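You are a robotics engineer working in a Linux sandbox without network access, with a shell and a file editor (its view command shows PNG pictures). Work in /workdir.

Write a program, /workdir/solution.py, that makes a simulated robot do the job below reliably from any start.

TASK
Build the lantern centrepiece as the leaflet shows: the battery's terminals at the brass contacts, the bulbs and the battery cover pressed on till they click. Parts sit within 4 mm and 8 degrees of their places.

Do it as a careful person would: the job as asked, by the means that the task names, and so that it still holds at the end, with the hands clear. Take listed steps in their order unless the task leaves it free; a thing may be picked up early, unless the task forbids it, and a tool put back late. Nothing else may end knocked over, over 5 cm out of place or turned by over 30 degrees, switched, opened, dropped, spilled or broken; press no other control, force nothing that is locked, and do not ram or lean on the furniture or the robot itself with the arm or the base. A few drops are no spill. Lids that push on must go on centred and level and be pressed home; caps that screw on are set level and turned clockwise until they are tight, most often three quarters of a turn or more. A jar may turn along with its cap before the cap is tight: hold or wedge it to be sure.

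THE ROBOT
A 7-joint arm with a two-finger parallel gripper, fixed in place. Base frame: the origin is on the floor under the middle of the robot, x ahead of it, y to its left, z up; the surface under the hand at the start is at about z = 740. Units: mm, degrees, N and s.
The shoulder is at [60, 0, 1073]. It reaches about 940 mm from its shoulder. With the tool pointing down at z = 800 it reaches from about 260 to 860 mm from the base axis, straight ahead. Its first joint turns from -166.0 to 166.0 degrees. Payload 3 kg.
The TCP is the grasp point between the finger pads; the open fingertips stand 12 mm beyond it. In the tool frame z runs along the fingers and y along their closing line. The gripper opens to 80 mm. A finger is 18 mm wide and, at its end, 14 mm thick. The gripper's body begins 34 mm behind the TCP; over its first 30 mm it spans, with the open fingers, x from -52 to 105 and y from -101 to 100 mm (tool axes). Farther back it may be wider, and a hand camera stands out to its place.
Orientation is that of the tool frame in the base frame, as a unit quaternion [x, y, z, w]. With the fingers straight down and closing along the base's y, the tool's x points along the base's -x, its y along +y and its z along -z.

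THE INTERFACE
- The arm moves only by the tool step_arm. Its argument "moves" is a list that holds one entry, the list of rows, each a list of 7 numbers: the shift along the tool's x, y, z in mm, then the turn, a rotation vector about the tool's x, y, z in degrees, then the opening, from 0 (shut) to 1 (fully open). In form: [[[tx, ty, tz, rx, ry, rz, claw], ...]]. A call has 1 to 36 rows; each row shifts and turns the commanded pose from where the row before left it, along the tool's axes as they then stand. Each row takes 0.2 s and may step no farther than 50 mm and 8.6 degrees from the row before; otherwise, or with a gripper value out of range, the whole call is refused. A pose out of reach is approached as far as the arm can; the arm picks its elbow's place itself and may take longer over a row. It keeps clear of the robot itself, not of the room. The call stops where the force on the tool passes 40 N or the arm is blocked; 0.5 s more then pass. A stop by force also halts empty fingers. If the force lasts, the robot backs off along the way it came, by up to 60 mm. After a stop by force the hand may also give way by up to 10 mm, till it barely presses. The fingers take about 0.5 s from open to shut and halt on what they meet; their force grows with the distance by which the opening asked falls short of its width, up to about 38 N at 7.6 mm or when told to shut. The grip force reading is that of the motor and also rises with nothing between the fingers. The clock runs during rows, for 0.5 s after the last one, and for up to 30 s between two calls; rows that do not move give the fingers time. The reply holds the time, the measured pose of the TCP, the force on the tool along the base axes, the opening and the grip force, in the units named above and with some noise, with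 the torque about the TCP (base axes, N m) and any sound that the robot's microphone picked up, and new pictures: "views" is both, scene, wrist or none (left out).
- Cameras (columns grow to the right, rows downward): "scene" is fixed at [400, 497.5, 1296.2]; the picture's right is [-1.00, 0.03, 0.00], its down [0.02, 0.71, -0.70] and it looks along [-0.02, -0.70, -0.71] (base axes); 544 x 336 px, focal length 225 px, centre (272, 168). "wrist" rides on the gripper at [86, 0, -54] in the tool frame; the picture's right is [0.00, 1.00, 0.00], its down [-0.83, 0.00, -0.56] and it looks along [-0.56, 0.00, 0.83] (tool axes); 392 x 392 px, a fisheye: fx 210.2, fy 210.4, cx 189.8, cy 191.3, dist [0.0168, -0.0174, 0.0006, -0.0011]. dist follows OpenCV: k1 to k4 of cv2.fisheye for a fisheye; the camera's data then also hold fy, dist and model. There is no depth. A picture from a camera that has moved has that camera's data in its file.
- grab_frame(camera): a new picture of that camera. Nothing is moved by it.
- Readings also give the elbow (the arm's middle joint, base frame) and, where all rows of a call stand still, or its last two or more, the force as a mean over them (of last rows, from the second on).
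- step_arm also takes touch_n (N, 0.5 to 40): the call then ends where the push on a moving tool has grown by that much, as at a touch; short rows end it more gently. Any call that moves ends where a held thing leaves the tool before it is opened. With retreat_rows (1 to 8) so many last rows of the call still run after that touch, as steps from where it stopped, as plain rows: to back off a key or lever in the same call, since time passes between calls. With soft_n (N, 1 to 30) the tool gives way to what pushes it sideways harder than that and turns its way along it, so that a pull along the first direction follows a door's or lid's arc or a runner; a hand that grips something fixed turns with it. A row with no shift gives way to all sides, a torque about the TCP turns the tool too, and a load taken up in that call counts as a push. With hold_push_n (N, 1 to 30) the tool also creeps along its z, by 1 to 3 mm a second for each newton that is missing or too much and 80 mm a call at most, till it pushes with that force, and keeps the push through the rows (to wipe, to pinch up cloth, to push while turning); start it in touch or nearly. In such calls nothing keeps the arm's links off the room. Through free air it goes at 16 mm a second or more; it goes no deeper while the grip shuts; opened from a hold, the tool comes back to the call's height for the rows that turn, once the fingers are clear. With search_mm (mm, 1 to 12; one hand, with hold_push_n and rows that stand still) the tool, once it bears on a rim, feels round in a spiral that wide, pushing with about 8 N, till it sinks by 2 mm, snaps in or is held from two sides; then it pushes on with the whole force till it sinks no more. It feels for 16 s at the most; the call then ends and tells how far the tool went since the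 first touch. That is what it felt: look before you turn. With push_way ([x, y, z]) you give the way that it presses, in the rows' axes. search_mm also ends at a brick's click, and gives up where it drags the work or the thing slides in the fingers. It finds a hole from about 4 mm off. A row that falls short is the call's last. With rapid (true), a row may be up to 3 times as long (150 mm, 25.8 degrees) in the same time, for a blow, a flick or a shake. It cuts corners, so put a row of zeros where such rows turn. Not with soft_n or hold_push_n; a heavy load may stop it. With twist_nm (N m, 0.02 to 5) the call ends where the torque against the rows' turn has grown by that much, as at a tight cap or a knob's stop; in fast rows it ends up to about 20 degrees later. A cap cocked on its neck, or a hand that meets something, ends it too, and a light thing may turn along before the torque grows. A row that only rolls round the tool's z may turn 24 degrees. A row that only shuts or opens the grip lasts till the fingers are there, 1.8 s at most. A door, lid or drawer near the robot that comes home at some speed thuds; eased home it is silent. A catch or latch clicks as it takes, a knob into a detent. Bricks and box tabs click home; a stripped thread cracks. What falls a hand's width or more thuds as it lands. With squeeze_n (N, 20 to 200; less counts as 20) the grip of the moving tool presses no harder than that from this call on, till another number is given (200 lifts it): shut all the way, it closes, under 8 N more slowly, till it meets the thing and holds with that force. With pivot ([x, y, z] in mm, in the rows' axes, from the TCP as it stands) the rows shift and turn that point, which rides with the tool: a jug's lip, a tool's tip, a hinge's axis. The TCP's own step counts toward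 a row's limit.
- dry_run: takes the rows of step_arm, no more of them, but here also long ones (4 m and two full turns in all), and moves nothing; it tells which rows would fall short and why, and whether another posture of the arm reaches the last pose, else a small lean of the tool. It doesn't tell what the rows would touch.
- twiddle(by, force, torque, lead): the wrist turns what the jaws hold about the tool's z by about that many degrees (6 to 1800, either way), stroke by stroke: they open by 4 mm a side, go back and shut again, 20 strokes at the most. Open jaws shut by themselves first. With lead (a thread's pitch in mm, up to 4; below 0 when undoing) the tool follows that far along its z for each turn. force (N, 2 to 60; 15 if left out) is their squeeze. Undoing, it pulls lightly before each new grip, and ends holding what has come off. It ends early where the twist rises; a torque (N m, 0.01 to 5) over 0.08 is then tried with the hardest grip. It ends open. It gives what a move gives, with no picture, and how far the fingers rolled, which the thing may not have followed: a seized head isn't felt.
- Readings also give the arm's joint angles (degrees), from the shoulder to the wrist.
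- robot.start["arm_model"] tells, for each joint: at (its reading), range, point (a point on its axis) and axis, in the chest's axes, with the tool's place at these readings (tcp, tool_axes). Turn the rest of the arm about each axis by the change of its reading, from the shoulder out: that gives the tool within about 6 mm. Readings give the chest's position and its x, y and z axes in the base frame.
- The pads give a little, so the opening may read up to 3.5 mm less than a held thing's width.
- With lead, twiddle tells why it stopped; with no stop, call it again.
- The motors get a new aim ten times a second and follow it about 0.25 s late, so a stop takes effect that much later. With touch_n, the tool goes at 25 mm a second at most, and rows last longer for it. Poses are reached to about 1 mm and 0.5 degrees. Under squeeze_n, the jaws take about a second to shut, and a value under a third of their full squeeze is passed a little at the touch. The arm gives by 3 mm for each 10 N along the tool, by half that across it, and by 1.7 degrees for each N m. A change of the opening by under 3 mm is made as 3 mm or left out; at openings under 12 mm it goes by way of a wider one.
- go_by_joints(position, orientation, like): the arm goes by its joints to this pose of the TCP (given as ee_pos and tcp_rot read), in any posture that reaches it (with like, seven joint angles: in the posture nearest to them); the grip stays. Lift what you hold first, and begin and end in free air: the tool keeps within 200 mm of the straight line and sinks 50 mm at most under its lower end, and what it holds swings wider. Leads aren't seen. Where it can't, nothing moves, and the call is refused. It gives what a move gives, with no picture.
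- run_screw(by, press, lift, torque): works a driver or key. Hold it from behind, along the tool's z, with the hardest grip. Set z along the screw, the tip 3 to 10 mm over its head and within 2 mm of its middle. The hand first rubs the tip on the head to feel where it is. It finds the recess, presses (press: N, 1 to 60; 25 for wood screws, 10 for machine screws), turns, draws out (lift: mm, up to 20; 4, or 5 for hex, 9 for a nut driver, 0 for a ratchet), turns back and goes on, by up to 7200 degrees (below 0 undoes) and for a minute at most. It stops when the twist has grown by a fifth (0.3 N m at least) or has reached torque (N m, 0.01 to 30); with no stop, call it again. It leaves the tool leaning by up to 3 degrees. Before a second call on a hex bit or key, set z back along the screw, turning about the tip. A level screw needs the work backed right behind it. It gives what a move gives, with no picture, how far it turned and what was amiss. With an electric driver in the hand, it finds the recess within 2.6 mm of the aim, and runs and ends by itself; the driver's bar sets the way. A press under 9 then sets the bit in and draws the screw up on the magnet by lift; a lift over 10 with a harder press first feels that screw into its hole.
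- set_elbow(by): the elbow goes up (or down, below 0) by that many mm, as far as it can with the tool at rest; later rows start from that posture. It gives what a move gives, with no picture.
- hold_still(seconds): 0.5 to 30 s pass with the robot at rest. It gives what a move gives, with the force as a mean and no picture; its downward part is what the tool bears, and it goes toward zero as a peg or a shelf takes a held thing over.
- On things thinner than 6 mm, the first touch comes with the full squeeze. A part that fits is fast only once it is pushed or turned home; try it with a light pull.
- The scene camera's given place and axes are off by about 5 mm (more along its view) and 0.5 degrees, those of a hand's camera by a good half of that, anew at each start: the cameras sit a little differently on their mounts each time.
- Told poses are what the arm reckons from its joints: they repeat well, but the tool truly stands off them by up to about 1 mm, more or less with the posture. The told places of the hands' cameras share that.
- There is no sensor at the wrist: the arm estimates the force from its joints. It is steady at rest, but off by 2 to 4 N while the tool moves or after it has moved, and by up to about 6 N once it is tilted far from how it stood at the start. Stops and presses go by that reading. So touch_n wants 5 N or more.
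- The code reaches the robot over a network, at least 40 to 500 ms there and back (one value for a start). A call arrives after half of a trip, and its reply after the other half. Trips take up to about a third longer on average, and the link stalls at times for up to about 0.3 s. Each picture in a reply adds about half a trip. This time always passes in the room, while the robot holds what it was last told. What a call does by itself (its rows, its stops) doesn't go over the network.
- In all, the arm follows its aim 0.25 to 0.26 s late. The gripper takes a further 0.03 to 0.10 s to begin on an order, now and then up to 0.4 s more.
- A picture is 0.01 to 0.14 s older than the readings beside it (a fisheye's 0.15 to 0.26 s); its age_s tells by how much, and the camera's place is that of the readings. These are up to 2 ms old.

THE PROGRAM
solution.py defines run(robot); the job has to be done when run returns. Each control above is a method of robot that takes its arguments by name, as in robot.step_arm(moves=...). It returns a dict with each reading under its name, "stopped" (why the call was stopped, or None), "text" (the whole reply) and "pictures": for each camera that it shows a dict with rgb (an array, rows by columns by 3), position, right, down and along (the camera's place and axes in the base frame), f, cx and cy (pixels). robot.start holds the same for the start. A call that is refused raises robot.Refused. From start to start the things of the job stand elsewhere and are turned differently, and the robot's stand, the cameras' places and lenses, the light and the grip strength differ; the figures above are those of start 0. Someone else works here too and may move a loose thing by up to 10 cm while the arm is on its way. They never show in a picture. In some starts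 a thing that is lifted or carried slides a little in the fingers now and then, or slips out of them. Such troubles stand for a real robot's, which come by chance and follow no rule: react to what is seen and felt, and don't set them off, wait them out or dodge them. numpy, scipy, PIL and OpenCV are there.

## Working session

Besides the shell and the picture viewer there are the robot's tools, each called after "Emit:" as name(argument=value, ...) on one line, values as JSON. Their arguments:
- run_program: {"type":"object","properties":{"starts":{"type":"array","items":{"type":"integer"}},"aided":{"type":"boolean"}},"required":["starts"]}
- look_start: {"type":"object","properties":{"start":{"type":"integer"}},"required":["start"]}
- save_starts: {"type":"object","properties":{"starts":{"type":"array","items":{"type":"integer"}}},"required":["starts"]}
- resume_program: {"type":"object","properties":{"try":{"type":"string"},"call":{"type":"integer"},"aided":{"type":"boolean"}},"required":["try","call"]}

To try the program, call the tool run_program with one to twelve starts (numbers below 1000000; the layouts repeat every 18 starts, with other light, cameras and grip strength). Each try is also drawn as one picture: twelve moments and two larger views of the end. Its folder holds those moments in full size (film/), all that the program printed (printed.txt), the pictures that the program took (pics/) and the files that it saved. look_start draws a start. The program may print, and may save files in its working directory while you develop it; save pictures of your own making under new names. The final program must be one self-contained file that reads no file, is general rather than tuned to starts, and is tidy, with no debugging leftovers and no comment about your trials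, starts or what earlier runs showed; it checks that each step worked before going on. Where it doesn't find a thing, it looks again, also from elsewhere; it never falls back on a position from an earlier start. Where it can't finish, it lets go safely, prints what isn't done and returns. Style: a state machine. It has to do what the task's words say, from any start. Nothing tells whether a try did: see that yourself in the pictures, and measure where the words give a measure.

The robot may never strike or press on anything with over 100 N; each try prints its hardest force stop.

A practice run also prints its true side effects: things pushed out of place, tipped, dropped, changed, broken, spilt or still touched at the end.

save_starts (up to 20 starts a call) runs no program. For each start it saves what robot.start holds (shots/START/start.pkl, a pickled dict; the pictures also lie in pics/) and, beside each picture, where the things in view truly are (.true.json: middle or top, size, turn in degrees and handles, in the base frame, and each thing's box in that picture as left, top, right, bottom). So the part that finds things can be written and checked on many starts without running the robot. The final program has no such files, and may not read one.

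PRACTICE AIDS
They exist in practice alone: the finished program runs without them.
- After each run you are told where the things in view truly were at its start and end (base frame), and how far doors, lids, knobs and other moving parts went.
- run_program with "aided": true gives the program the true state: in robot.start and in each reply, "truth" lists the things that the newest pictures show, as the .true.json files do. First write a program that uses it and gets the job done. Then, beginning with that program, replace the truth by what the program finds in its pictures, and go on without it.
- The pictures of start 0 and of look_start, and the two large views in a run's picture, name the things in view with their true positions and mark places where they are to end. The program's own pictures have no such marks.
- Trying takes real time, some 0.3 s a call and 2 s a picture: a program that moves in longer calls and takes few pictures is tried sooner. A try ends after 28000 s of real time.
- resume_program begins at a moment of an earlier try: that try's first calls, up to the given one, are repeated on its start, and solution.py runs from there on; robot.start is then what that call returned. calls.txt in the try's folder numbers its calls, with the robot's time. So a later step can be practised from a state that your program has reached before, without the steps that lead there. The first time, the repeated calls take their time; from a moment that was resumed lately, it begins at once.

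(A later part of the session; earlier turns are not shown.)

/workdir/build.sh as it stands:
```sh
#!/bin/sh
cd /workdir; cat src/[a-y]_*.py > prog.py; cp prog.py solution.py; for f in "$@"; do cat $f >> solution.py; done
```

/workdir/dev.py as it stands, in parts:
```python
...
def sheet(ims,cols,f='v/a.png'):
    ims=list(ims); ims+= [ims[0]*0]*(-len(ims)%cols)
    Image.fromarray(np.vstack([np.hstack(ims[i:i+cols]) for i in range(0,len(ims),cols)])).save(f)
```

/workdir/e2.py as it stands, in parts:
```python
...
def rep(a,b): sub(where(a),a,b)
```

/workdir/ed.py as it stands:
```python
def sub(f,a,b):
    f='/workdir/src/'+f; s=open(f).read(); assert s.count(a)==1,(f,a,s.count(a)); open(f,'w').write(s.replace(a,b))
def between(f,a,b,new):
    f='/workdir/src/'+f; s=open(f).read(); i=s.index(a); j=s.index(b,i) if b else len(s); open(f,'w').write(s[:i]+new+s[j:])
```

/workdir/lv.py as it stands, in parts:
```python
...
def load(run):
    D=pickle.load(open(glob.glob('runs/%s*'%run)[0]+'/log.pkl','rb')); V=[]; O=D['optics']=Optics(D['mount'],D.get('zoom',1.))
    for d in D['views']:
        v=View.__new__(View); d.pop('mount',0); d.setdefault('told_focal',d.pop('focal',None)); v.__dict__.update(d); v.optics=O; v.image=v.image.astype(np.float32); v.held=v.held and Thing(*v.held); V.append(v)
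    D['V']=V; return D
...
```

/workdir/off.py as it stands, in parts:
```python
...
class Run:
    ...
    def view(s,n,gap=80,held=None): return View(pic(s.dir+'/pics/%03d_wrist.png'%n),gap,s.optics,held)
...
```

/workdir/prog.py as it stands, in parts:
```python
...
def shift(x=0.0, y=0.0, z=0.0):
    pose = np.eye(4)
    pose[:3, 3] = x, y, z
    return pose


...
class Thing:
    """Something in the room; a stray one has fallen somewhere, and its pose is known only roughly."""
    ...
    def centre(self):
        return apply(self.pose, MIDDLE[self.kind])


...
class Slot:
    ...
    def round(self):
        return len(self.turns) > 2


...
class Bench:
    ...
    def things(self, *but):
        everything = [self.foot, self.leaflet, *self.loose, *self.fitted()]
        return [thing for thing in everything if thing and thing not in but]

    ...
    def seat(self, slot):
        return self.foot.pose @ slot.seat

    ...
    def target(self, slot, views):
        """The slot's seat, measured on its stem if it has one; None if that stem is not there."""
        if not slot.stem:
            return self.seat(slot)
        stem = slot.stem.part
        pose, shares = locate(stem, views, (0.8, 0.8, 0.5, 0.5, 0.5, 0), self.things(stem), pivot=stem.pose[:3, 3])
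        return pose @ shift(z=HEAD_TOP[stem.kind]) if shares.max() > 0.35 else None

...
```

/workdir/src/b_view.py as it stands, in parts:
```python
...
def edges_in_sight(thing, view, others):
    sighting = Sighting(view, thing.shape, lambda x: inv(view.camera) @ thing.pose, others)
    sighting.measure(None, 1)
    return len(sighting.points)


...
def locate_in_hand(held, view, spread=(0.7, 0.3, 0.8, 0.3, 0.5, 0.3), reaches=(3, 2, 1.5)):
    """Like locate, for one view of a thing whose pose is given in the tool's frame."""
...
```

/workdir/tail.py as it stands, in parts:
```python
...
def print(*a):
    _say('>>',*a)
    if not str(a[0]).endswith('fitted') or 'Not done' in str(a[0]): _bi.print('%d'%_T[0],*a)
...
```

```bash
cd /workdir && export OMP_NUM_THREADS=1 OPENBLAS_NUM_THREADS=1 && cat e2.py && python - <<'EOF'
from e2 import *
rep('''        """The slot's seat, measured on its stem if it has one; None if that stem is not there."""
        if not slot.stem:
            return self.seat(slot)
        stem = slot.stem.part
''','''        """The slot's seat, measured on its stem if it has one that is in sight; None if that stem is not there."""
        stem = slot.stem and slot.stem.part
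        if not stem or all(edges_in_sight(stem, view, self.things(stem) + [view.held]) < 20 for view in views):
            return self.seat(slot)
''')
EOF
./build.sh && python lint.py && cat t67.py && time python t67.py
```

```text
from ed import sub
import glob
def where(s): return [f[4:] for f in sorted(glob.glob('src/*.py')) if s in open(f).read()][0]
def rep(a,b): sub(where(a),a,b)
2173 lines
from lv import *
H=pickle.load(open('v/lh.pkl','rb')); rng=np.random.default_rng(0); import collections
st=collections.defaultdict(list)
for run,v,h,d,tilt,m in H:
    if run=='034_start223' and v.idx>137: continue
    v.image=v.image.astype(np.float32); R=v.tool[:3,:3].T
    if d[2]>10: h=Thing(h.kind,shift(*R@[0,0,12.5])@h.pose); d=d-[0,0,12.5]
    rel=round(heading([-h.pose[2,2],h.pose[0,2]]))
    pose,s=locate_in_hand(h,v); low=sagged_in_hand(h,v,s); got=R.T@(Thing(h.kind,pose if low is None else low).centre-h.centre)
    do=dark_opening(inv(v.mount)@pose,v)
    st[h.kind[0],rel//5*5].append((s,do))
    if norm(got-d)>2.5 or norm(got)>1.5 and v.idx not in range(116,126): print(run,v.idx,h.kind,'rel',rel,'true',d.round(1),'got',got.round(1),'%.2f'%s,np.round(do,2))
    elif norm(d)<2.5 and rng.random()<0:
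        by=rng.uniform(4,13); h2=Thing(h.kind,shift(*R@[0,0,by])@h.pose); pose,s=locate_in_hand(h2,v); low=sagged_in_hand(h2,v,s); got=R.T@(Thing(h.kind,pose if low is None else low).centre-h.centre)
        st['fake',rel//5*5].append((abs(got[2]-d[2])<3,0))
for k in sorted(st): a=np.array(st[k],float); print(k,len(a),np.percentile(a,(0,10,50),axis=0).T.round(2).tolist() if k[0]!='fake' else a[:,0].mean().round(2))
027_start107 126 white lantern rel 0 true [ -0.3   0.3 -13.9] got [  0.1   0.2 -12.1] 0.16 0.09
027_start107 127 white lantern rel 0 true [ -0.1  -0.5 -13.8] got [  0.1   0.1 -12.2] 0.12 0.04
027_start116 96 white lantern rel 0 true [  0.8   1.3 -12. ] got [ 0.1  0.1 -9.9] 0.26 0.2
027_start116 97 white lantern rel 0 true [  1.2   1.5 -11.8] got [0.1 0.1 0.3] 0.67 1.0
028_start120 173 white lantern rel 0 true [ 0.1  0.3 -0.1] got [ 0.1  0.3 -1.5] 0.49 0.3
028_start120 174 white lantern rel 0 true [-0.1 -0.3 -0.2] got [ 0.1  0.3 -1.5] 0.50 0.3
028_start120 178 yellow lantern rel 0 true [-0.2 -0.4 -0.5] got [ 0.4  0.1 -1.5] 0.52 0.3
028_start120 184 yellow lantern rel 0 true [-1.  0. -0.] got [ 0.3  0.2 -1.5] 0.44 0.3
028_start120 185 yellow lantern rel 0 true [-0.2 -0.2  0.1] got [ 0.2  0.3 -1.5] 0.43 0.3
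028_start122 116 white lantern rel 0 true [ 0.2  0.9 -2.1] got [-0.   0.   0.3] 0.83 1.0
028_start122 128 yellow lantern rel 0 true [-0.5  0.1 -2.4] got [ 0.1 -0.1  0.5] 0.86 1.0
028_start122 130 yellow lantern rel 0 true [-0.9  0.7 -1.9] got [ 0.2 -0.   0.5] 0.79 1.0
029_start122 121 white lantern rel 0 true [-0.1  0.6 -2.2] got [-0.   0.   0.3] 0.86 1.0
029_start122 122 white lantern rel 0 true [-0.4  0.8 -2.2] got [-0.1  0.   0.3] 0.84 1.0
029_start122 133 yellow lantern rel 0 true [ 0.2  0.5 -2.4] got [ 0.1 -0.   0.3] 0.80 0.98
031_start204 108 yellow lantern rel 0 true [0.1 1.3 1.2] got [ 0.2  0.2 -1.2] 0.43 0.3
031_start204 113 yellow lantern rel -12 true [-4.8  1.   0.8] got [-0.   0.   0.1] 0.22 0.3
031_start204 114 yellow lantern rel -12 true [-4.3  0.9  1.4] got [ 0. -0. -0.] 0.22 0.3
034_start212 126 red lantern rel 0 true [-2.8  0.4 -0. ] got [-0.1 -0.  -0.1] 0.77 1.0
034_start212 127 red lantern rel 0 true [-2.8 -0.2 -0.4] got [-0.1 -0.  -0. ] 0.76 1.0
034_start214 113 white lantern rel 0 true [ -0.3   0.  -18.1] got [  0.1   0.7 -19. ] 0.21 0.07
034_start214 114 white lantern rel 0 true [ -0.5   0.5 -17.6] got [  0.1   0.1 -18.3] 0.20 0.05
034_start214 115 white lantern rel 0 true [ -0.3  -0.3 -18. ] got [  0.1   0.1 -18.3] 0.14 0.06
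034_start214 126 white lantern rel 0 true [ -0.3  -0.8 -16.8] got [  0.4   0.2 -17.4] 0.20 0.08
035_start223 34 red lantern rel 0 true [-1.4 -3.  -0.5] got [ 0.  -0.  -1.8] 0.50 0.86
035_start223 35 red lantern rel 0 true [-1.5 -2.9  1.1] got [ 0.  -0.   0.1] 0.63 0.98
035_start223 36 red lantern rel 0 true [-2.1 -3.5  1.4] got [-0.1 -0.1  0.1] 0.64 1.0
035_start223 37 red lantern rel 0 true [-2.1 -3.   0.6] got [-0.  -0.1  0.1] 0.63 1.0
035_start223 38 red lantern rel 0 true [-1.8 -2.8  1.4] got [-0.  -0.1  0. ] 0.63 1.0
('r', 0) 119 [[0.36, 0.51, 0.78], [0.3, 0.6, 1.0]]
('w', -25) 18 [[0.24, 0.29, 0.35], [0.3, 0.3, 0.3]]
('w', -15) 21 [[0.35, 0.37, 0.41], [0.3, 0.3, 0.3]]
('w', 0) 196 [[0.12, 0.45, 0.76], [0.03, 0.3, 0.96]]
('w', 60) 4 [[0.75, 0.75, 0.76], [0.96, 0.97, 1.0]]
('y', -25) 3 [[0.36, 0.36, 0.38], [0.3, 0.3, 0.3]]
('y', -15) 33 [[0.22, 0.31, 0.39], [0.3, 0.3, 0.3]]
('y', 0) 180 [[0.35, 0.47, 0.78], [0.3, 0.3, 0.98]]
('y', 20) 6 [[0.8, 0.83, 0.9], [0.9, 0.94, 1.0]]
real	1m1.472s
user	0m59.772s
sys	0m1.052s
```

```bash
cd /workdir && export OMP_NUM_THREADS=1 OPENBLAS_NUM_THREADS=1 && cat lv.py && python - <<'EOF'
from lv import *
H=pickle.load(open('v/lh.pkl','rb'))
for run,v,h,d,tilt,m in H:
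    if run=='027_start116' and v.idx in (95,96,97,98): print(v.idx,h.kind,h.centre.round(1),d.round(1),tilt,v.gap, v.tool[:3,3].round(1))
EOF
```

```text
"""python3 lv.py RUN view-indices... : draws the logged fits in those views"""
from dev import *
def load(run):
    D=pickle.load(open(glob.glob('runs/%s*'%run)[0]+'/log.pkl','rb')); V=[]; O=D['optics']=Optics(D['mount'],D.get('zoom',1.))
    for d in D['views']:
        v=View.__new__(View); d.pop('mount',0); d.setdefault('told_focal',d.pop('focal',None)); v.__dict__.update(d); v.optics=O; v.image=v.image.astype(np.float32); v.held=v.held and Thing(*v.held); V.append(v)
    D['V']=V; return D
def fits(D,i):
    v=D['V'][i]
    for e in D['log']:
        if e[0]=='loc' and e[6][-1]==i: yield e[2],Thing(e[3],e[5]),[Thing(*o) for o in e[8]]+([v.held] if v.held else [])
        if e[0]=='hold' and e[5][-1]==i: yield 'hold',Thing(e[2],v.tool@e[4]),[]
def picture(D,i,size=500,box=None,only=None):
    v=D['V'][i]; b=inv(v.camera); S=[]
    for who,t,oth in fits(D,i):
        if only and only not in t.kind: continue
        s=Sighting(v,t.shape,lambda x,t=t:b@t.pose,oth); s.measure(None,1.5); S.append(s)
    if not S: im=cv2.resize(v.image,(size,size)).astype(np.uint8)
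    else: im=draw(v,S,size=size,box=box)
    cv2.putText(im,str(i),(4,16),0,.55,(255,255,0),2); return im
if __name__=='__main__':
    D=load(sys.argv[1]); A=sys.argv[2:]; ims=[]
    for a in A:
        a=a.split(':'); ims.append(picture(D,int(a[0]),500 if len(A)<=6 else 380,box=None if len(a)>1 else (196,196,196),only=a[1] if len(a)>1 else None))
    sheet(ims,3 if len(A)<=6 else 4)
95 white lantern [-0.4  0.  -0.4] [ 0.8  1.1 -1.4] 0 51.0 [ 627.9 -195.2  877.1]
96 white lantern [-0.4  0.  -0.4] [  0.8   1.3 -12. ] 2 50.0 [389.9 158.5 897.6]
97 white lantern [-0.4  0.  -0.4] [  1.2   1.5 -11.8] 2 50.0 [389.5 156.3 863.4]
```

```bash
cd /workdir && export OMP_NUM_THREADS=1 OPENBLAS_NUM_THREADS=1 && python - <<'EOF'
from lv import *
H=pickle.load(open('v/lh.pkl','rb'))
ims=[]
for run,v,h,d,tilt,m in H:
    if run=='027_start116' and v.idx in (95,96,97):
        v.image=v.image.astype(np.float32)
        ims.append(cv2.resize(v.image,(520,520)).astype(np.uint8))
        pose,s=locate_in_hand(h,v)
        print(v.idx,'nominal %.2f'%s, [ (by,round(locate_in_hand(Thing(h.kind,shift(0,0,by)@h.pose),v)[1],2)) for by in range(2,23,2)])
sheet(ims,3)
EOF
```

```text
95 nominal 0.82 [(2, np.float64(0.61)), (4, np.float64(0.12)), (6, np.float64(0.16)), (8, np.float64(0.12)), (10, np.float64(0.16)), (12, np.float64(0.1)), (14, np.float64(0.15)), (16, np.float64(0.07)), (18, np.float64(0.11)), (20, np.float64(0.15)), (22, np.float64(0.1))]
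96 nominal 0.26 [(2, np.float64(0.33)), (4, np.float64(0.19)), (6, np.float64(0.31)), (8, np.float64(0.54)), (10, np.float64(0.64)), (12, np.float64(0.63)), (14, np.float64(0.25)), (16, np.float64(0.05)), (18, np.float64(0.12)), (20, np.float64(0.15)), (22, np.float64(0.1))]
97 nominal 0.67 [(2, np.float64(0.36)), (4, np.float64(0.22)), (6, np.float64(0.47)), (8, np.float64(0.56)), (10, np.float64(0.63)), (12, np.float64(0.63)), (14, np.float64(0.25)), (16, np.float64(0.08)), (18, np.float64(0.14)), (20, np.float64(0.18)), (22, np.float64(0.12))]
```

View /workdir/v/a.png

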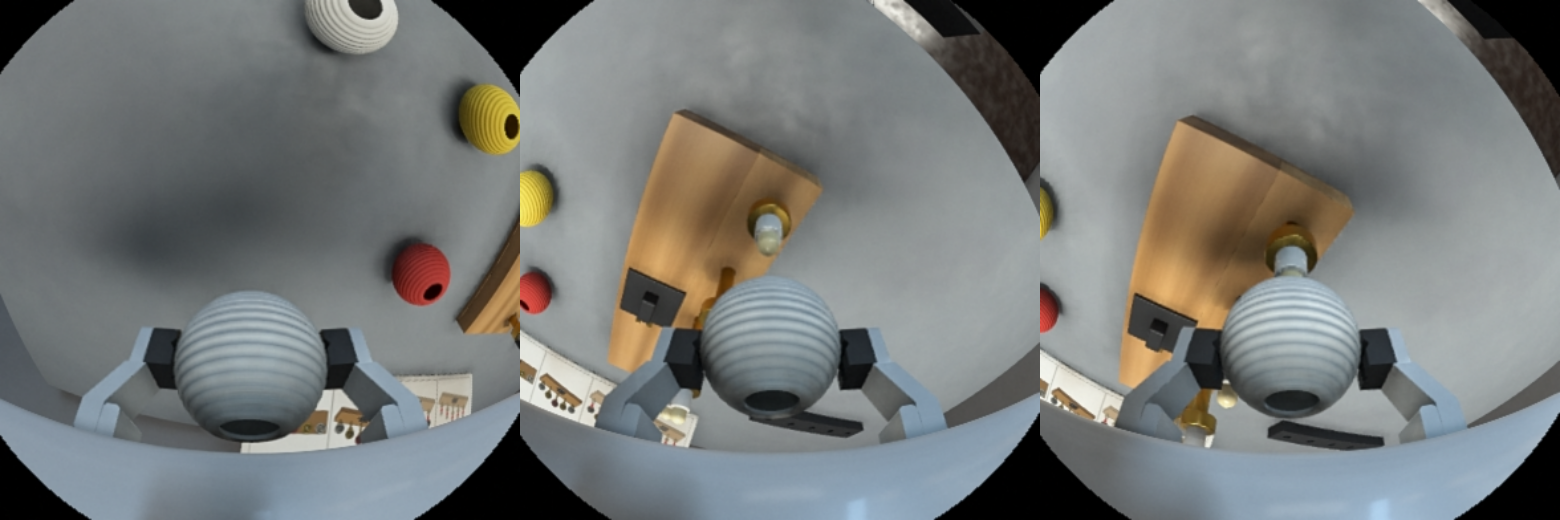

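```bash
cd /workdir && ./build.sh && python lint.py && rm -rf src_v7 && cp -r src src_v7 && tail -5 solution.py && cmp solution.py prog.py && grep -n "open(\|pickle\|truth" solution.py
```

```text
2173 lines
        return State.DONE


def run(robot):
    Builder(robot).run()
```

Emit:
run_program(starts=[224,225,226,227,228,229,230,231,232,233,234,235])

```text
start 224: the program ran to its end; ended at 928 s after 670 calls; force stops 0; side effects: none; picture: runs/036_start224/film.png
truly, at the start (base frame, mm): oak centrepiece foot middle [531.0, 134.0, 754.0], turned 3.0 degrees; short stem middle [627.0, 384.0, 769.0], turned 35.0 degrees; small white lantern middle [628.0, -196.0, 763.0], turned 162.0 degrees; medium stem middle [565.0, 505.0, 781.0], turned -154.0 degrees; small yellow lantern middle [499.0, -47.0, 763.0], turned 137.0 degrees; long stem middle [854.0, 377.0, 794.0], turned -32.0 degrees; small red lantern middle [642.0, -40.0, 763.0], turned -163.0 degrees; medium stem middle [648.0, 558.0, 781.0], turned 123.0 degrees; small yellow lantern middle [758.0, -169.0, 763.0], turned -174.0 degrees; short stem middle [687.0, 377.0, 769.0], turned 83.0 degrees; small white lantern middle [484.0, -173.0, 763.0], turned -13.0 degrees; block battery middle [733.0, -11.0, 748.0], turned -74.0 degrees; lantern bulb middle [557.0, 311.0, 748.0], turned 111.0 degrees; lantern bulb middle [398.0, 321.0, 748.0], turned 12.0 degrees; lantern bulb middle [411.0, 550.0, 748.0], turned -109.0 degrees; lantern bulb middle [547.0, 437.0, 748.0], turned -35.0 degrees
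truly, at the end (base frame, mm): oak centrepiece foot middle [531.0, 134.0, 754.0], turned 3.0 degrees; short stem middle [390.0, 156.0, 777.0], turned 53.0 degrees; small white lantern middle [390.0, 156.0, 821.0], turned -178.0 degrees; medium stem middle [460.0, 161.0, 789.0], turned 177.0 degrees; small yellow lantern middle [600.0, 168.0, 846.0], turned 140.0 degrees; long stem middle [530.0, 164.0, 802.0], turned 65.0 degrees; small red lantern middle [530.0, 164.0, 871.0], turned -161.0 degrees; medium stem middle [600.0, 168.0, 789.0], turned 105.0 degrees; small yellow lantern middle [460.0, 160.0, 846.0], turned -154.0 degrees; small white lantern middle [669.0, 172.0, 821.0], turned 6.0 degrees; lantern bulb middle [460.0, 161.0, 838.0], turned -101.0 degrees; lantern bulb middle [390.0, 156.0, 813.0], turned 99.0 degrees; battery cover middle [533.0, 111.0, 776.0], turned -177.0 degrees; stem holder middle [720.0, 460.0, 750.0], turned -90.0 degrees
battery fitted
cover fitted
short stem fitted
short stem fitted
medium stem fitted
medium stem fitted
long stem fitted
bulb fitted
bulb fitted
bulb fitted
bulb fitted
bulb fitted
white lantern fitted
white lantern fitted
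yellow lantern fitted
yellow lantern fitted
red lantern fitted
The centrepiece is built.

start 225: the program ran to its end; ended at 1170 s after 795 calls; force stops 0; side effects: none; picture: runs/036_start225/film.png
truly, at the start (base frame, mm): oak centrepiece foot middle [467.0, 41.0, 754.0], turned -115.0 degrees; short stem middle [645.0, 100.0, 769.0], turned -17.0 degrees; small white lantern middle [715.0, -272.0, 763.0], turned 109.0 degrees; medium stem middle [770.0, 164.0, 781.0], turned -29.0 degrees; small yellow lantern middle [480.0, -207.0, 763.0], turned -51.0 degrees; long stem middle [642.0, 450.0, 794.0], turned -3.0 degrees; small red lantern middle [733.0, -149.0, 763.0], turned -167.0 degrees; medium stem middle [718.0, 545.0, 781.0], turned 51.0 degrees; small yellow lantern middle [863.0, -209.0, 763.0], turned 139.0 degrees; short stem middle [667.0, 285.0, 769.0], turned 23.0 degrees; small white lantern middle [716.0, -363.0, 763.0], turned -170.0 degrees; block battery middle [782.0, 23.0, 748.0], turned 178.0 degrees; lantern bulb middle [472.0, 325.0, 748.0], turned 107.0 degrees; lantern bulb middle [601.0, 395.0, 748.0], turned -3.0 degrees; lantern bulb middle [551.0, 530.0, 748.0], turned 108.0 degrees; lantern bulb middle [639.0, 354.0, 748.0], turned -143.0 degrees
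truly, at the end (base frame, mm): oak centrepiece foot middle [467.0, 41.0, 754.0], turned -115.0 degrees; short stem middle [555.0, 154.0, 777.0], turned 0.0 degrees; small white lantern middle [556.0, 154.0, 821.0], turned 110.0 degrees; medium stem middle [525.0, 91.0, 789.0], turned -43.0 degrees; small yellow lantern middle [526.0, 90.0, 846.0], turned -3.0 degrees; long stem middle [495.0, 28.0, 802.0], turned -37.0 degrees; small red lantern middle [496.0, 27.0, 871.0], turned -148.0 degrees; medium stem middle [465.0, -35.0, 789.0], turned -155.0 degrees; small yellow lantern middle [465.0, -35.0, 846.0], turned -112.0 degrees; short stem middle [435.0, -99.0, 777.0], turned -50.0 degrees; small white lantern middle [434.0, -99.0, 821.0], turned -135.0 degrees; battery cover middle [447.0, 51.0, 776.0], turned 64.0 degrees
the cover is not where it was seen
battery fitted
cover fitted
short stem fitted
short stem fitted
medium stem fitted
medium stem fitted
long stem fitted
the bulb does not go in
bulb put aside
bulb fitted
bulb fitted
bulb fitted
bulb fitted
bulb fitted
white lantern fitted
white lantern fitted
yellow lantern fitted
yellow lantern fitted
red lantern fitted
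The centrepiece is built.

start 226: the program ran to its end; ended at 1007 s after 802 calls; force stops 0; side effects: none; picture: runs/036_start226/film.png
truly, at the start (base frame, mm): oak centrepiece foot middle [613.0, 98.0, 754.0], turned -91.0 degrees; short stem middle [699.0, 518.0, 769.0], turned -4.0 degrees; small white lantern middle [741.0, -250.0, 763.0], turned -68.0 degrees; medium stem middle [822.0, 257.0, 781.0], turned -25.0 degrees; small yellow lantern middle [607.0, -178.0, 763.0], turned 69.0 degrees; long stem middle [589.0, 578.0, 794.0], turned -6.0 degrees; small red lantern middle [796.0, -104.0, 763.0], turned -78.0 degrees; medium stem middle [557.0, 383.0, 781.0], turned -7.0 degrees; small yellow lantern middle [842.0, -232.0, 763.0], turned -73.0 degrees; short stem middle [701.0, 466.0, 769.0], turned -34.0 degrees; small white lantern middle [524.0, -284.0, 763.0], turned -69.0 degrees; block battery middle [807.0, -8.0, 748.0], turned 155.0 degrees; lantern bulb middle [475.0, 230.0, 748.0], turned -142.0 degrees; lantern bulb middle [501.0, 334.0, 748.0], turned -70.0 degrees; lantern bulb middle [550.0, 435.0, 748.0], turned 170.0 degrees; lantern bulb middle [597.0, 317.0, 748.0], turned -1.0 degrees
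truly, at the end (base frame, mm): oak centrepiece foot middle [613.0, 98.0, 754.0], turned -91.0 degrees; short stem middle [640.0, -42.0, 777.0], turned -10.0 degrees; small white lantern middle [641.0, -43.0, 821.0], turned -23.0 degrees; medium stem middle [642.0, 28.0, 789.0], turned -55.0 degrees; small yellow lantern middle [646.0, 167.0, 846.0], turned 109.0 degrees; long stem middle [643.0, 98.0, 802.0], turned -42.0 degrees; small red lantern middle [644.0, 98.0, 871.0], turned -35.0 degrees; medium stem middle [645.0, 168.0, 789.0], turned -37.0 degrees; small yellow lantern middle [643.0, 27.0, 846.0], turned -14.0 degrees; short stem middle [647.0, 238.0, 777.0], turned -47.0 degrees; small white lantern middle [648.0, 238.0, 821.0], turned -12.0 degrees; battery cover middle [591.0, 99.0, 776.0], turned -91.0 degrees; stem holder middle [770.0, 410.0, 750.0], turned -90.0 degrees
battery fitted
the cover is not where it was seen
cover fitted
short stem fitted
short stem fitted
medium stem fitted
medium stem fitted
long stem fitted
bulb fitted
bulb fitted
bulb put aside
bulb fitted
bulb fitted
bulb put aside
bulb fitted
the white lantern has slid in the fingers
white lantern fitted
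the white lantern has slid in the fingers
white lantern fitted
the yellow lantern has slid in the fingers
yellow lantern fitted
yellow lantern fitted
red lantern fitted
The centrepiece is built.

start 227: the program ran to its end; ended at 971 s after 754 calls; force stops 0; side effects: none; picture: runs/036_start227/film.png
truly, at the start (base frame, mm): oak centrepiece foot middle [517.0, 85.0, 754.0], turned -95.0 degrees; short stem middle [520.0, 457.0, 769.0], turned -120.0 degrees; small white lantern middle [706.0, -314.0, 763.0], turned 63.0 degrees; medium stem middle [664.0, 534.0, 781.0], turned -33.0 degrees; small yellow lantern middle [573.0, -144.0, 763.0], turned 47.0 degrees; long stem middle [458.0, 526.0, 794.0], turned -16.0 degrees; small red lantern middle [722.0, -184.0, 763.0], turned -117.0 degrees; medium stem middle [791.0, 293.0, 781.0], turned -59.0 degrees; small yellow lantern middle [829.0, -177.0, 763.0], turned 132.0 degrees; short stem middle [741.0, 564.0, 769.0], turned 78.0 degrees; small white lantern middle [571.0, -251.0, 763.0], turned 101.0 degrees; block battery middle [697.0, 87.0, 748.0], turned -21.0 degrees; lantern bulb middle [563.0, 310.0, 748.0], turned -175.0 degrees; lantern bulb middle [492.0, 307.0, 748.0], turned 2.0 degrees; lantern bulb middle [576.0, 471.0, 748.0], turned -28.0 degrees; lantern bulb middle [612.0, 336.0, 748.0], turned -25.0 degrees
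truly, at the end (base frame, mm): oak centrepiece foot middle [517.0, 85.0, 754.0], turned -95.0 degrees; short stem middle [560.0, 222.0, 777.0], turned 174.0 degrees; small white lantern middle [559.0, 223.0, 821.0], turned 116.0 degrees; medium stem middle [553.0, 152.0, 789.0], turned -57.0 degrees; small yellow lantern middle [553.0, 152.0, 846.0], turned -2.0 degrees; long stem middle [547.0, 82.0, 802.0], turned -52.0 degrees; small red lantern middle [548.0, 83.0, 871.0], turned -78.0 degrees; medium stem middle [541.0, 13.0, 789.0], turned -72.0 degrees; small yellow lantern middle [541.0, 13.0, 846.0], turned 157.0 degrees; short stem middle [535.0, -57.0, 777.0], turned -165.0 degrees; small white lantern middle [535.0, -57.0, 821.0], turned 155.0 degrees; battery cover middle [494.0, 87.0, 776.0], turned -95.0 degrees; stem holder middle [720.0, 360.0, 750.0], turned -90.0 degrees
battery fitted
the cover is not where it was seen
cover fitted
short stem fitted
medium stem put aside
short stem fitted
medium stem fitted
medium stem fitted
long stem fitted
bulb fitted
bulb fitted
bulb fitted
bulb put aside
bulb fitted
bulb put aside
bulb fitted
white lantern fitted
white lantern fitted
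yellow lantern fitted
yellow lantern fitted
red lantern fitted
The centrepiece is built.

start 228: the program ran to its end; ended at 956 s after 711 calls; force stops 0; side effects: none; picture: runs/036_start228/film.png
truly, at the start (base frame, mm): oak centrepiece foot middle [591.0, 67.0, 754.0], turned -88.0 degrees; short stem middle [777.0, 275.0, 769.0], turned 175.0 degrees; small white lantern middle [674.0, -401.0, 763.0], turned -130.0 degrees; medium stem middle [579.0, 540.0, 781.0], turned -29.0 degrees; small yellow lantern middle [384.0, -90.0, 763.0], turned -17.0 degrees; long stem middle [850.0, 370.0, 794.0], turned -90.0 degrees; small red lantern middle [572.0, -220.0, 763.0], turned 98.0 degrees; medium stem middle [587.0, 293.0, 781.0], turned 15.0 degrees; small yellow lantern middle [744.0, -243.0, 763.0], turned -151.0 degrees; short stem middle [374.0, 342.0, 769.0], turned 52.0 degrees; small white lantern middle [453.0, -335.0, 763.0], turned 87.0 degrees; block battery middle [711.0, -51.0, 748.0], turned -169.0 degrees; lantern bulb middle [498.0, 131.0, 748.0], turned -71.0 degrees; lantern bulb middle [642.0, 350.0, 748.0], turned 77.0 degrees; lantern bulb middle [542.0, 416.0, 748.0], turned -179.0 degrees; lantern bulb middle [537.0, 298.0, 748.0], turned 132.0 degrees
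truly, at the end (base frame, mm): oak centrepiece foot middle [591.0, 66.0, 754.0], turned -88.0 degrees; short stem middle [627.0, -72.0, 777.0], turned -174.0 degrees; small white lantern middle [627.0, -72.0, 821.0], turned -69.0 degrees; medium stem middle [624.0, -3.0, 789.0], turned -65.0 degrees; small yellow lantern middle [624.0, -3.0, 846.0], turned 30.0 degrees; long stem middle [622.0, 68.0, 802.0], turned 91.0 degrees; small red lantern middle [623.0, 68.0, 871.0], turned 159.0 degrees; medium stem middle [619.0, 137.0, 789.0], turned -5.0 degrees; small yellow lantern middle [619.0, 138.0, 846.0], turned -101.0 degrees; short stem middle [616.0, 208.0, 777.0], turned 42.0 degrees; small white lantern middle [616.0, 208.0, 821.0], turned 164.0 degrees; battery cover middle [569.0, 66.0, 776.0], turned -87.0 degrees; stem holder middle [720.0, 360.0, 750.0], turned -90.0 degrees; leaflet middle [911.0, 92.0, 873.0], turned -89.0 degrees
the battery is not where it was seen
battery fitted
cover fitted
short stem fitted
short stem fitted
medium stem fitted
medium stem fitted
long stem fitted
bulb fitted
bulb fitted
bulb fitted
bulb fitted
bulb put aside
bulb fitted
the white lantern has slid in the fingers
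white lantern fitted
white lantern fitted
yellow lantern fitted
the yellow lantern has slid in the fingers
yellow lantern fitted
the red lantern has slid in the fingers
red lantern fitted
The centrepiece is built.

start 229: the program ran to its end; ended at 977 s after 782 calls; force stops 0; side effects: none; picture: runs/036_start229/film.png
truly, at the start (base frame, mm): oak centrepiece foot middle [480.0, 195.0, 754.0], turned 105.0 degrees; short stem middle [651.0, 508.0, 769.0], turned -179.0 degrees; small white lantern middle [697.0, -171.0, 763.0], turned 172.0 degrees; medium stem middle [643.0, 101.0, 781.0], turned -13.0 degrees; small yellow lantern middle [573.0, -60.0, 763.0], turned -63.0 degrees; long stem middle [576.0, 433.0, 794.0], turned 40.0 degrees; small red lantern middle [728.0, -15.0, 763.0], turned 26.0 degrees; medium stem middle [703.0, 338.0, 781.0], turned 53.0 degrees; small yellow lantern middle [864.0, -110.0, 763.0], turned 20.0 degrees; short stem middle [707.0, 601.0, 769.0], turned 128.0 degrees; small white lantern middle [576.0, -140.0, 763.0], turned -173.0 degrees; block battery middle [757.0, 63.0, 748.0], turned -126.0 degrees; lantern bulb middle [699.0, 448.0, 748.0], turned -14.0 degrees; lantern bulb middle [515.0, 493.0, 748.0], turned 6.0 degrees; lantern bulb middle [623.0, 607.0, 748.0], turned -99.0 degrees; lantern bulb middle [668.0, 395.0, 748.0], turned 55.0 degrees
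truly, at the end (base frame, mm): oak centrepiece foot middle [480.0, 195.0, 754.0], turned 105.0 degrees; short stem middle [487.0, 52.0, 777.0], turned 132.0 degrees; small white lantern middle [487.0, 52.0, 821.0], turned -129.0 degrees; medium stem middle [432.0, 255.0, 789.0], turned 10.0 degrees; small yellow lantern middle [469.0, 120.0, 846.0], turned 15.0 degrees; long stem middle [451.0, 187.0, 802.0], turned 28.0 degrees; small red lantern middle [452.0, 187.0, 871.0], turned 77.0 degrees; medium stem middle [469.0, 119.0, 789.0], turned 39.0 degrees; small yellow lantern middle [433.0, 256.0, 846.0], turned 110.0 degrees; small white lantern middle [414.0, 323.0, 821.0], turned -145.0 degrees; battery cover middle [502.0, 201.0, 776.0], turned 105.0 degrees
battery fitted
the cover is not where it was seen
cover fitted
short stem fitted
long stem put aside
short stem fitted
medium stem fitted
the medium stem has slid in the fingers
the medium stem is working loose
medium stem fitted
long stem fitted
pressing the bulb home
bulb fitted
bulb fitted
bulb fitted
bulb put aside
bulb fitted
bulb fitted
white lantern fitted
white lantern fitted
yellow lantern fitted
yellow lantern fitted
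red lantern fitted
The centrepiece is built.

start 230: the program ran to its end; ended at 872 s after 702 calls; force stops 0; side effects: none; picture: runs/036_start230/film.png
truly, at the start (base frame, mm): oak centrepiece foot middle [401.0, -226.0, 754.0], turned 14.0 degrees; short stem middle [770.0, -131.0, 769.0], turned -132.0 degrees; small white lantern middle [436.0, -614.0, 763.0], turned -136.0 degrees; medium stem middle [727.0, -312.0, 781.0], turned 63.0 degrees; small yellow lantern middle [241.0, -439.0, 763.0], turned -102.0 degrees; long stem middle [503.0, 17.0, 794.0], turned 106.0 degrees; small red lantern middle [371.0, -539.0, 763.0], turned -143.0 degrees; medium stem middle [731.0, -165.0, 781.0], turned 128.0 degrees; small yellow lantern middle [328.0, -639.0, 763.0], turned 31.0 degrees; short stem middle [833.0, -338.0, 769.0], turned 121.0 degrees; small white lantern middle [124.0, -488.0, 763.0], turned -29.0 degrees; block battery middle [457.0, -525.0, 748.0], turned 175.0 degrees; lantern bulb middle [654.0, -137.0, 748.0], turned -108.0 degrees; lantern bulb middle [620.0, -75.0, 748.0], turned -165.0 degrees; lantern bulb middle [856.0, -56.0, 748.0], turned 11.0 degrees; lantern bulb middle [678.0, -85.0, 748.0], turned 120.0 degrees
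truly, at the end (base frame, mm): oak centrepiece foot middle [401.0, -226.0, 754.0], turned 14.0 degrees; short stem middle [529.0, -163.0, 777.0], turned -179.0 degrees; small white lantern middle [529.0, -162.0, 821.0], turned -108.0 degrees; medium stem middle [325.0, -214.0, 789.0], turned -137.0 degrees; small yellow lantern middle [325.0, -214.0, 846.0], turned -72.0 degrees; long stem middle [393.0, -196.0, 802.0], turned 74.0 degrees; small red lantern middle [393.0, -197.0, 871.0], turned -112.0 degrees; medium stem middle [461.0, -179.0, 789.0], turned 114.0 degrees; small yellow lantern middle [461.0, -180.0, 846.0], turned 74.0 degrees; small white lantern middle [258.0, -231.0, 821.0], turned -167.0 degrees; battery cover middle [406.0, -248.0, 776.0], turned -166.0 degrees
pressing the battery home
battery fitted
cover fitted
short stem fitted
short stem fitted
medium stem fitted
medium stem fitted
long stem fitted
bulb fitted
bulb fitted
bulb fitted
bulb fitted
bulb put aside
bulb fitted
white lantern fitted
white lantern fitted
yellow lantern fitted
yellow lantern fitted
red lantern fitted
The centrepiece is built.

start 231: the program ran to its end; ended at 919 s after 746 calls; force stops 0; side effects: none; picture: runs/036_start231/film.png
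truly, at the start (base frame, mm): oak centrepiece foot middle [495.0, 81.0, 754.0], turned -172.0 degrees; short stem middle [692.0, 421.0, 769.0], turned -7.0 degrees; small white lantern middle [781.0, -292.0, 763.0], turned 144.0 degrees; medium stem middle [436.0, 344.0, 781.0], turned -2.0 degrees; small yellow lantern middle [505.0, -156.0, 763.0], turned -1.0 degrees; long stem middle [852.0, 418.0, 794.0], turned 100.0 degrees; small red lantern middle [720.0, -3.0, 763.0], turned -174.0 degrees; medium stem middle [841.0, 235.0, 781.0], turned -179.0 degrees; small yellow lantern middle [828.0, -159.0, 763.0], turned 27.0 degrees; short stem middle [506.0, 236.0, 769.0], turned -164.0 degrees; small white lantern middle [627.0, -153.0, 763.0], turned 71.0 degrees; block battery middle [825.0, 33.0, 748.0], turned -13.0 degrees; lantern bulb middle [558.0, 305.0, 748.0], turned -152.0 degrees; lantern bulb middle [460.0, 294.0, 748.0], turned -134.0 degrees; lantern bulb middle [597.0, 401.0, 748.0], turned 174.0 degrees; lantern bulb middle [670.0, 486.0, 748.0], turned -114.0 degrees
truly, at the end (base frame, mm): oak centrepiece foot middle [495.0, 82.0, 754.0], turned -172.0 degrees; short stem middle [638.0, 70.0, 777.0], turned -28.0 degrees; small white lantern middle [360.0, 33.0, 821.0], turned -27.0 degrees; medium stem middle [568.0, 61.0, 789.0], turned -41.0 degrees; small yellow lantern middle [567.0, 60.0, 846.0], turned 23.0 degrees; long stem middle [499.0, 51.0, 802.0], turned -156.0 degrees; small red lantern middle [499.0, 51.0, 871.0], turned -137.0 degrees; medium stem middle [429.0, 42.0, 789.0], turned -53.0 degrees; small yellow lantern middle [429.0, 42.0, 846.0], turned 158.0 degrees; small white lantern middle [638.0, 70.0, 821.0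], turned 92.0 degrees; battery cover middle [492.0, 104.0, 776.0], turned 8.0 degrees
battery fitted
cover fitted
short stem fitted
short stem fitted
medium stem fitted
medium stem fitted
long stem fitted
bulb fitted
the bulb is not where it was seen
bulb fitted
bulb fitted
bulb fitted
bulb put aside
bulb fitted
the white lantern has slid in the fingers
white lantern fitted
white lantern fitted
yellow lantern fitted
yellow lantern fitted
the red lantern has slid in the fingers
red lantern fitted
The centrepiece is built.

start 232: the program ran to its end; ended at 958 s after 716 calls; force stops 0; side effects: none; picture: runs/036_start232/film.png
truly, at the start (base frame, mm): oak centrepiece foot middle [501.0, 199.0, 754.0], turned -74.0 degrees; short stem middle [708.0, 345.0, 769.0], turned -167.0 degrees; small white lantern middle [787.0, -204.0, 763.0], turned -79.0 degrees; medium stem middle [477.0, 509.0, 781.0], turned 43.0 degrees; small yellow lantern middle [403.0, -48.0, 763.0], turned 90.0 degrees; long stem middle [646.0, 414.0, 794.0], turned -66.0 degrees; small red lantern middle [661.0, -6.0, 763.0], turned -69.0 degrees; medium stem middle [821.0, 416.0, 781.0], turned -150.0 degrees; small yellow lantern middle [813.0, -55.0, 763.0], turned -41.0 degrees; short stem middle [682.0, 616.0, 769.0], turned 162.0 degrees; small white lantern middle [533.0, -117.0, 763.0], turned -5.0 degrees; block battery middle [736.0, 81.0, 748.0], turned -98.0 degrees; lantern bulb middle [643.0, 337.0, 748.0], turned 38.0 degrees; lantern bulb middle [511.0, 436.0, 748.0], turned 21.0 degrees; lantern bulb middle [607.0, 569.0, 748.0], turned 75.0 degrees; lantern bulb middle [769.0, 355.0, 748.0], turned -166.0 degrees
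truly, at the end (base frame, mm): oak centrepiece foot middle [501.0, 199.0, 754.0], turned -74.0 degrees; small white lantern middle [570.0, 73.0, 821.0], turned -18.0 degrees; medium stem middle [511.0, 275.0, 789.0], turned 24.0 degrees; small yellow lantern middle [550.0, 140.0, 846.0], turned 151.0 degrees; long stem middle [531.0, 207.0, 802.0], turned -86.0 degrees; small red lantern middle [531.0, 207.0, 871.0], turned -5.0 degrees; medium stem middle [550.0, 140.0, 789.0], turned 14.0 degrees; small yellow lantern middle [511.0, 275.0, 846.0], turned 4.0 degrees; short stem middle [570.0, 73.0, 777.0], turned -64.0 degrees; small white lantern middle [491.0, 343.0, 821.0], turned 55.0 degrees; battery cover middle [480.0, 193.0, 776.0], turned 106.0 degrees
battery fitted
cover fitted
short stem fitted
short stem fitted
medium stem fitted
medium stem fitted
long stem fitted
bulb fitted
bulb put aside
bulb fitted
bulb fitted
bulb put aside
bulb fitted
bulb put aside
bulb fitted
white lantern fitted
white lantern fitted
yellow lantern fitted
yellow lantern fitted
red lantern fitted
The centrepiece is built.

start 233: the program ran to its end; ended at 1067 s after 754 calls; force stops 0; side effects: none; picture: runs/036_start233/film.png
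truly, at the start (base frame, mm): oak centrepiece foot middle [589.0, 122.0, 754.0], turned -87.0 degrees; short stem middle [797.0, 381.0, 769.0], turned -136.0 degrees; small white lantern middle [653.0, -200.0, 763.0], turned 108.0 degrees; medium stem middle [446.0, 451.0, 781.0], turned -100.0 degrees; small yellow lantern middle [355.0, -9.0, 763.0], turned 39.0 degrees; long stem middle [537.0, 483.0, 794.0], turned 105.0 degrees; small red lantern middle [720.0, -18.0, 763.0], turned 41.0 degrees; medium stem middle [854.0, 431.0, 781.0], turned 154.0 degrees; small yellow lantern middle [744.0, -130.0, 763.0], turned 76.0 degrees; short stem middle [654.0, 373.0, 769.0], turned 42.0 degrees; small white lantern middle [529.0, -271.0, 763.0], turned -136.0 degrees; block battery middle [746.0, 165.0, 748.0], turned -51.0 degrees; lantern bulb middle [483.0, 373.0, 748.0], turned 70.0 degrees; lantern bulb middle [560.0, 333.0, 748.0], turned 102.0 degrees; lantern bulb middle [572.0, 416.0, 748.0], turned 40.0 degrees; lantern bulb middle [626.0, 481.0, 748.0], turned -5.0 degrees
truly, at the end (base frame, mm): oak centrepiece foot middle [589.0, 122.0, 754.0], turned -87.0 degrees; short stem middle [627.0, -16.0, 777.0], turned -180.0 degrees; small white lantern middle [627.0, -17.0, 821.0], turned 155.0 degrees; medium stem middle [616.0, 193.0, 789.0], turned -122.0 degrees; small yellow lantern middle [624.0, 54.0, 846.0], turned -2.0 degrees; long stem middle [619.0, 123.0, 802.0], turned 78.0 degrees; small red lantern middle [621.0, 123.0, 871.0], turned -73.0 degrees; medium stem middle [623.0, 54.0, 789.0], turned -71.0 degrees; small yellow lantern middle [616.0, 193.0, 846.0], turned 126.0 degrees; short stem middle [613.0, 264.0, 777.0], turned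 73.0 degrees; small white lantern middle [613.0, 263.0, 821.0], turned -73.0 degrees; battery cover middle [567.0, 121.0, 776.0], turned 93.0 degrees; stem holder middle [720.0, 460.0, 750.0], turned -90.0 degrees
battery fitted
cover fitted
short stem fitted
short stem fitted
medium stem fitted
medium stem fitted
the long stem has slid in the fingers
long stem fitted
bulb fitted
bulb fitted
bulb fitted
bulb put aside
bulb fitted
bulb put aside
bulb fitted
white lantern fitted
white lantern fitted
yellow lantern fitted
yellow lantern fitted
red lantern fitted
The centrepiece is built.

start 234: the program ran to its end; ended at 1264 s after 757 calls; force stops 0; side effects: none; picture: runs/036_start234/film.png
truly, at the start (base frame, mm): oak centrepiece foot middle [552.0, -107.0, 754.0], turned 22.0 degrees; short stem middle [470.0, 43.0, 769.0], turned 165.0 degrees; small white lantern middle [669.0, -479.0, 763.0], turned 95.0 degrees; medium stem middle [548.0, 126.0, 781.0], turned 84.0 degrees; small yellow lantern middle [528.0, -299.0, 763.0], turned 146.0 degrees; long stem middle [806.0, 295.0, 794.0], turned -37.0 degrees; small red lantern middle [615.0, -321.0, 763.0], turned 90.0 degrees; medium stem middle [540.0, 247.0, 781.0], turned -90.0 degrees; small yellow lantern middle [786.0, -303.0, 763.0], turned 155.0 degrees; short stem middle [474.0, 159.0, 769.0], turned -131.0 degrees; small white lantern middle [491.0, -442.0, 763.0], turned -42.0 degrees; block battery middle [775.0, -148.0, 748.0], turned -107.0 degrees; lantern bulb middle [631.0, 60.0, 748.0], turned 38.0 degrees; lantern bulb middle [598.0, 290.0, 748.0], turned 164.0 degrees; lantern bulb middle [450.0, 366.0, 748.0], turned 177.0 degrees; lantern bulb middle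 [663.0, 268.0, 748.0], turned -72.0 degrees
truly, at the end (base frame, mm): oak centrepiece foot middle [553.0, -107.0, 754.0], turned 22.0 degrees; small white lantern middle [672.0, -27.0, 821.0], turned 160.0 degrees; medium stem middle [476.0, -105.0, 789.0], turned 63.0 degrees; small yellow lantern middle [476.0, -104.0, 846.0], turned 169.0 degrees; long stem middle [541.0, -79.0, 802.0], turned -89.0 degrees; small red lantern middle [542.0, -78.0, 871.0], turned 112.0 degrees; medium stem middle [606.0, -53.0, 789.0], turned -129.0 degrees; small yellow lantern middle [607.0, -53.0, 846.0], turned 175.0 degrees; short stem middle [671.0, -27.0, 777.0], turned -107.0 degrees; small white lantern middle [412.0, -130.0, 821.0], turned -21.0 degrees; battery cover middle [561.0, -128.0, 776.0], turned -158.0 degrees; stem holder middle [720.0, 260.0, 750.0], turned -90.0 degrees
battery fitted
cover fitted
short stem fitted
short stem fitted
medium stem fitted
medium stem fitted
long stem fitted
bulb fitted
pressing the bulb home
bulb fitted
bulb fitted
the bulb is not where it was seen
bulb put aside
bulb fitted
bulb put aside
bulb fitted
white lantern fitted
white lantern fitted
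yellow lantern fitted
yellow lantern fitted
red lantern fitted
The centrepiece is built.

start 235: the program ran to its end; ended at 829 s after 683 calls; force stops 0; side effects: none; picture: runs/036_start235/film.png
truly, at the start (base frame, mm): oak centrepiece foot middle [597.0, 66.0, 754.0], turned -92.0 degrees; short stem middle [549.0, 276.0, 769.0], turned -105.0 degrees; small white lantern middle [738.0, -287.0, 763.0], turned 17.0 degrees; medium stem middle [706.0, -7.0, 781.0], turned -62.0 degrees; small yellow lantern middle [493.0, -202.0, 763.0], turned 14.0 degrees; long stem middle [648.0, 482.0, 794.0], turned 137.0 degrees; small red lantern middle [658.0, -167.0, 763.0], turned 67.0 degrees; medium stem middle [664.0, 423.0, 781.0], turned -165.0 degrees; small yellow lantern middle [937.0, -166.0, 763.0], turned 59.0 degrees; short stem middle [492.0, 36.0, 769.0], turned 27.0 degrees; small white lantern middle [496.0, -370.0, 763.0], turned -151.0 degrees; block battery middle [755.0, -88.0, 748.0], turned -84.0 degrees; lantern bulb middle [501.0, 212.0, 748.0], turned 142.0 degrees; lantern bulb middle [392.0, 246.0, 748.0], turned 113.0 degrees; lantern bulb middle [569.0, 329.0, 748.0], turned 28.0 degrees; lantern bulb middle [622.0, 292.0, 748.0], turned 123.0 degrees
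truly, at the end (base frame, mm): oak centrepiece foot middle [597.0, 66.0, 754.0], turned -92.0 degrees; short stem middle [622.0, -75.0, 777.0], turned -154.0 degrees; small white lantern middle [632.0, 205.0, 821.0], turned 73.0 degrees; medium stem middle [630.0, 135.0, 789.0], turned -51.0 degrees; small yellow lantern middle [630.0, 135.0, 846.0], turned 72.0 degrees; long stem middle [627.0, 65.0, 802.0], turned 111.0 degrees; small red lantern middle [628.0, 64.0, 871.0], turned 24.0 degrees; medium stem middle [625.0, -5.0, 789.0], turned 134.0 degrees; small yellow lantern middle [626.0, -6.0, 846.0], turned 103.0 degrees; small white lantern middle [623.0, -77.0, 821.0], turned -77.0 degrees; battery cover middle [574.0, 67.0, 776.0], turned -92.0 degrees; stem holder middle [720.0, 360.0, 750.0], turned -90.0 degrees; leaflet middle [914.0, 103.0, 873.0], turned -89.0 degrees
battery fitted
cover fitted
short stem fitted
short stem fitted
medium stem fitted
medium stem fitted
long stem fitted
bulb fitted
bulb fitted
bulb fitted
bulb fitted
bulb fitted
white lantern fitted
white lantern fitted
yellow lantern fitted
yellow lantern put aside
yellow lantern fitted
red lantern fitted
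The centrepiece is built.
```

```bash
cd /workdir && ls runs/036_start224 runs/036_start224/film | head -60; ls runs/036_start224/pics | head; head -30 runs/036_start224/calls.txt; cat runs/036_start224/printed.txt | head -30
```

```text
runs/036_start224:
calls.txt
film
film.png
pics
printed.txt
solution.py

runs/036_start224/film:
00_0s.png
01_36s.png
02_65s.png
03_130s.png
04_182s.png
05_228s.png
06_318s.png
07_394s.png
08_544s.png
09_750s.png
10_834s.png
11_928s.png
000_scene.json
000_scene.png
000_wrist.json
000_wrist.png
006_wrist.json
006_wrist.png
009_wrist.json
009_wrist.png
013_wrist.json
013_wrist.png
1 1.0 s step_arm
2 3.3 s go_by_joints
3 5.5 s go_by_joints
4 6.8 s hold_still
5 7.0 s grab_frame
6 9.0 s go_by_joints
7 10.2 s hold_still
8 10.4 s grab_frame
9 12.4 s go_by_joints
10 13.7 s hold_still
11 13.9 s grab_frame
12 15.8 s go_by_joints
13 17.1 s hold_still
14 17.3 s grab_frame
15 19.5 s go_by_joints
16 20.7 s hold_still
17 20.9 s grab_frame
18 23.2 s go_by_joints
19 24.4 s hold_still
20 24.7 s grab_frame
21 26.6 s go_by_joints
22 27.9 s hold_still
23 28.2 s grab_frame
24 30.2 s go_by_joints
25 31.9 s go_by_joints
26 33.1 s hold_still
27 33.4 s grab_frame
28 35.6 s go_by_joints
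29 36.8 s hold_still
30 37.1 s grab_frame
battery fitted
cover fitted
short stem fitted
short stem fitted
medium stem fitted
medium stem fitted
long stem fitted
bulb fitted
bulb fitted
bulb fitted
bulb fitted
bulb fitted
white lantern fitted
white lantern fitted
yellow lantern fitted
yellow lantern fitted
red lantern fitted
The centrepiece is built.
```

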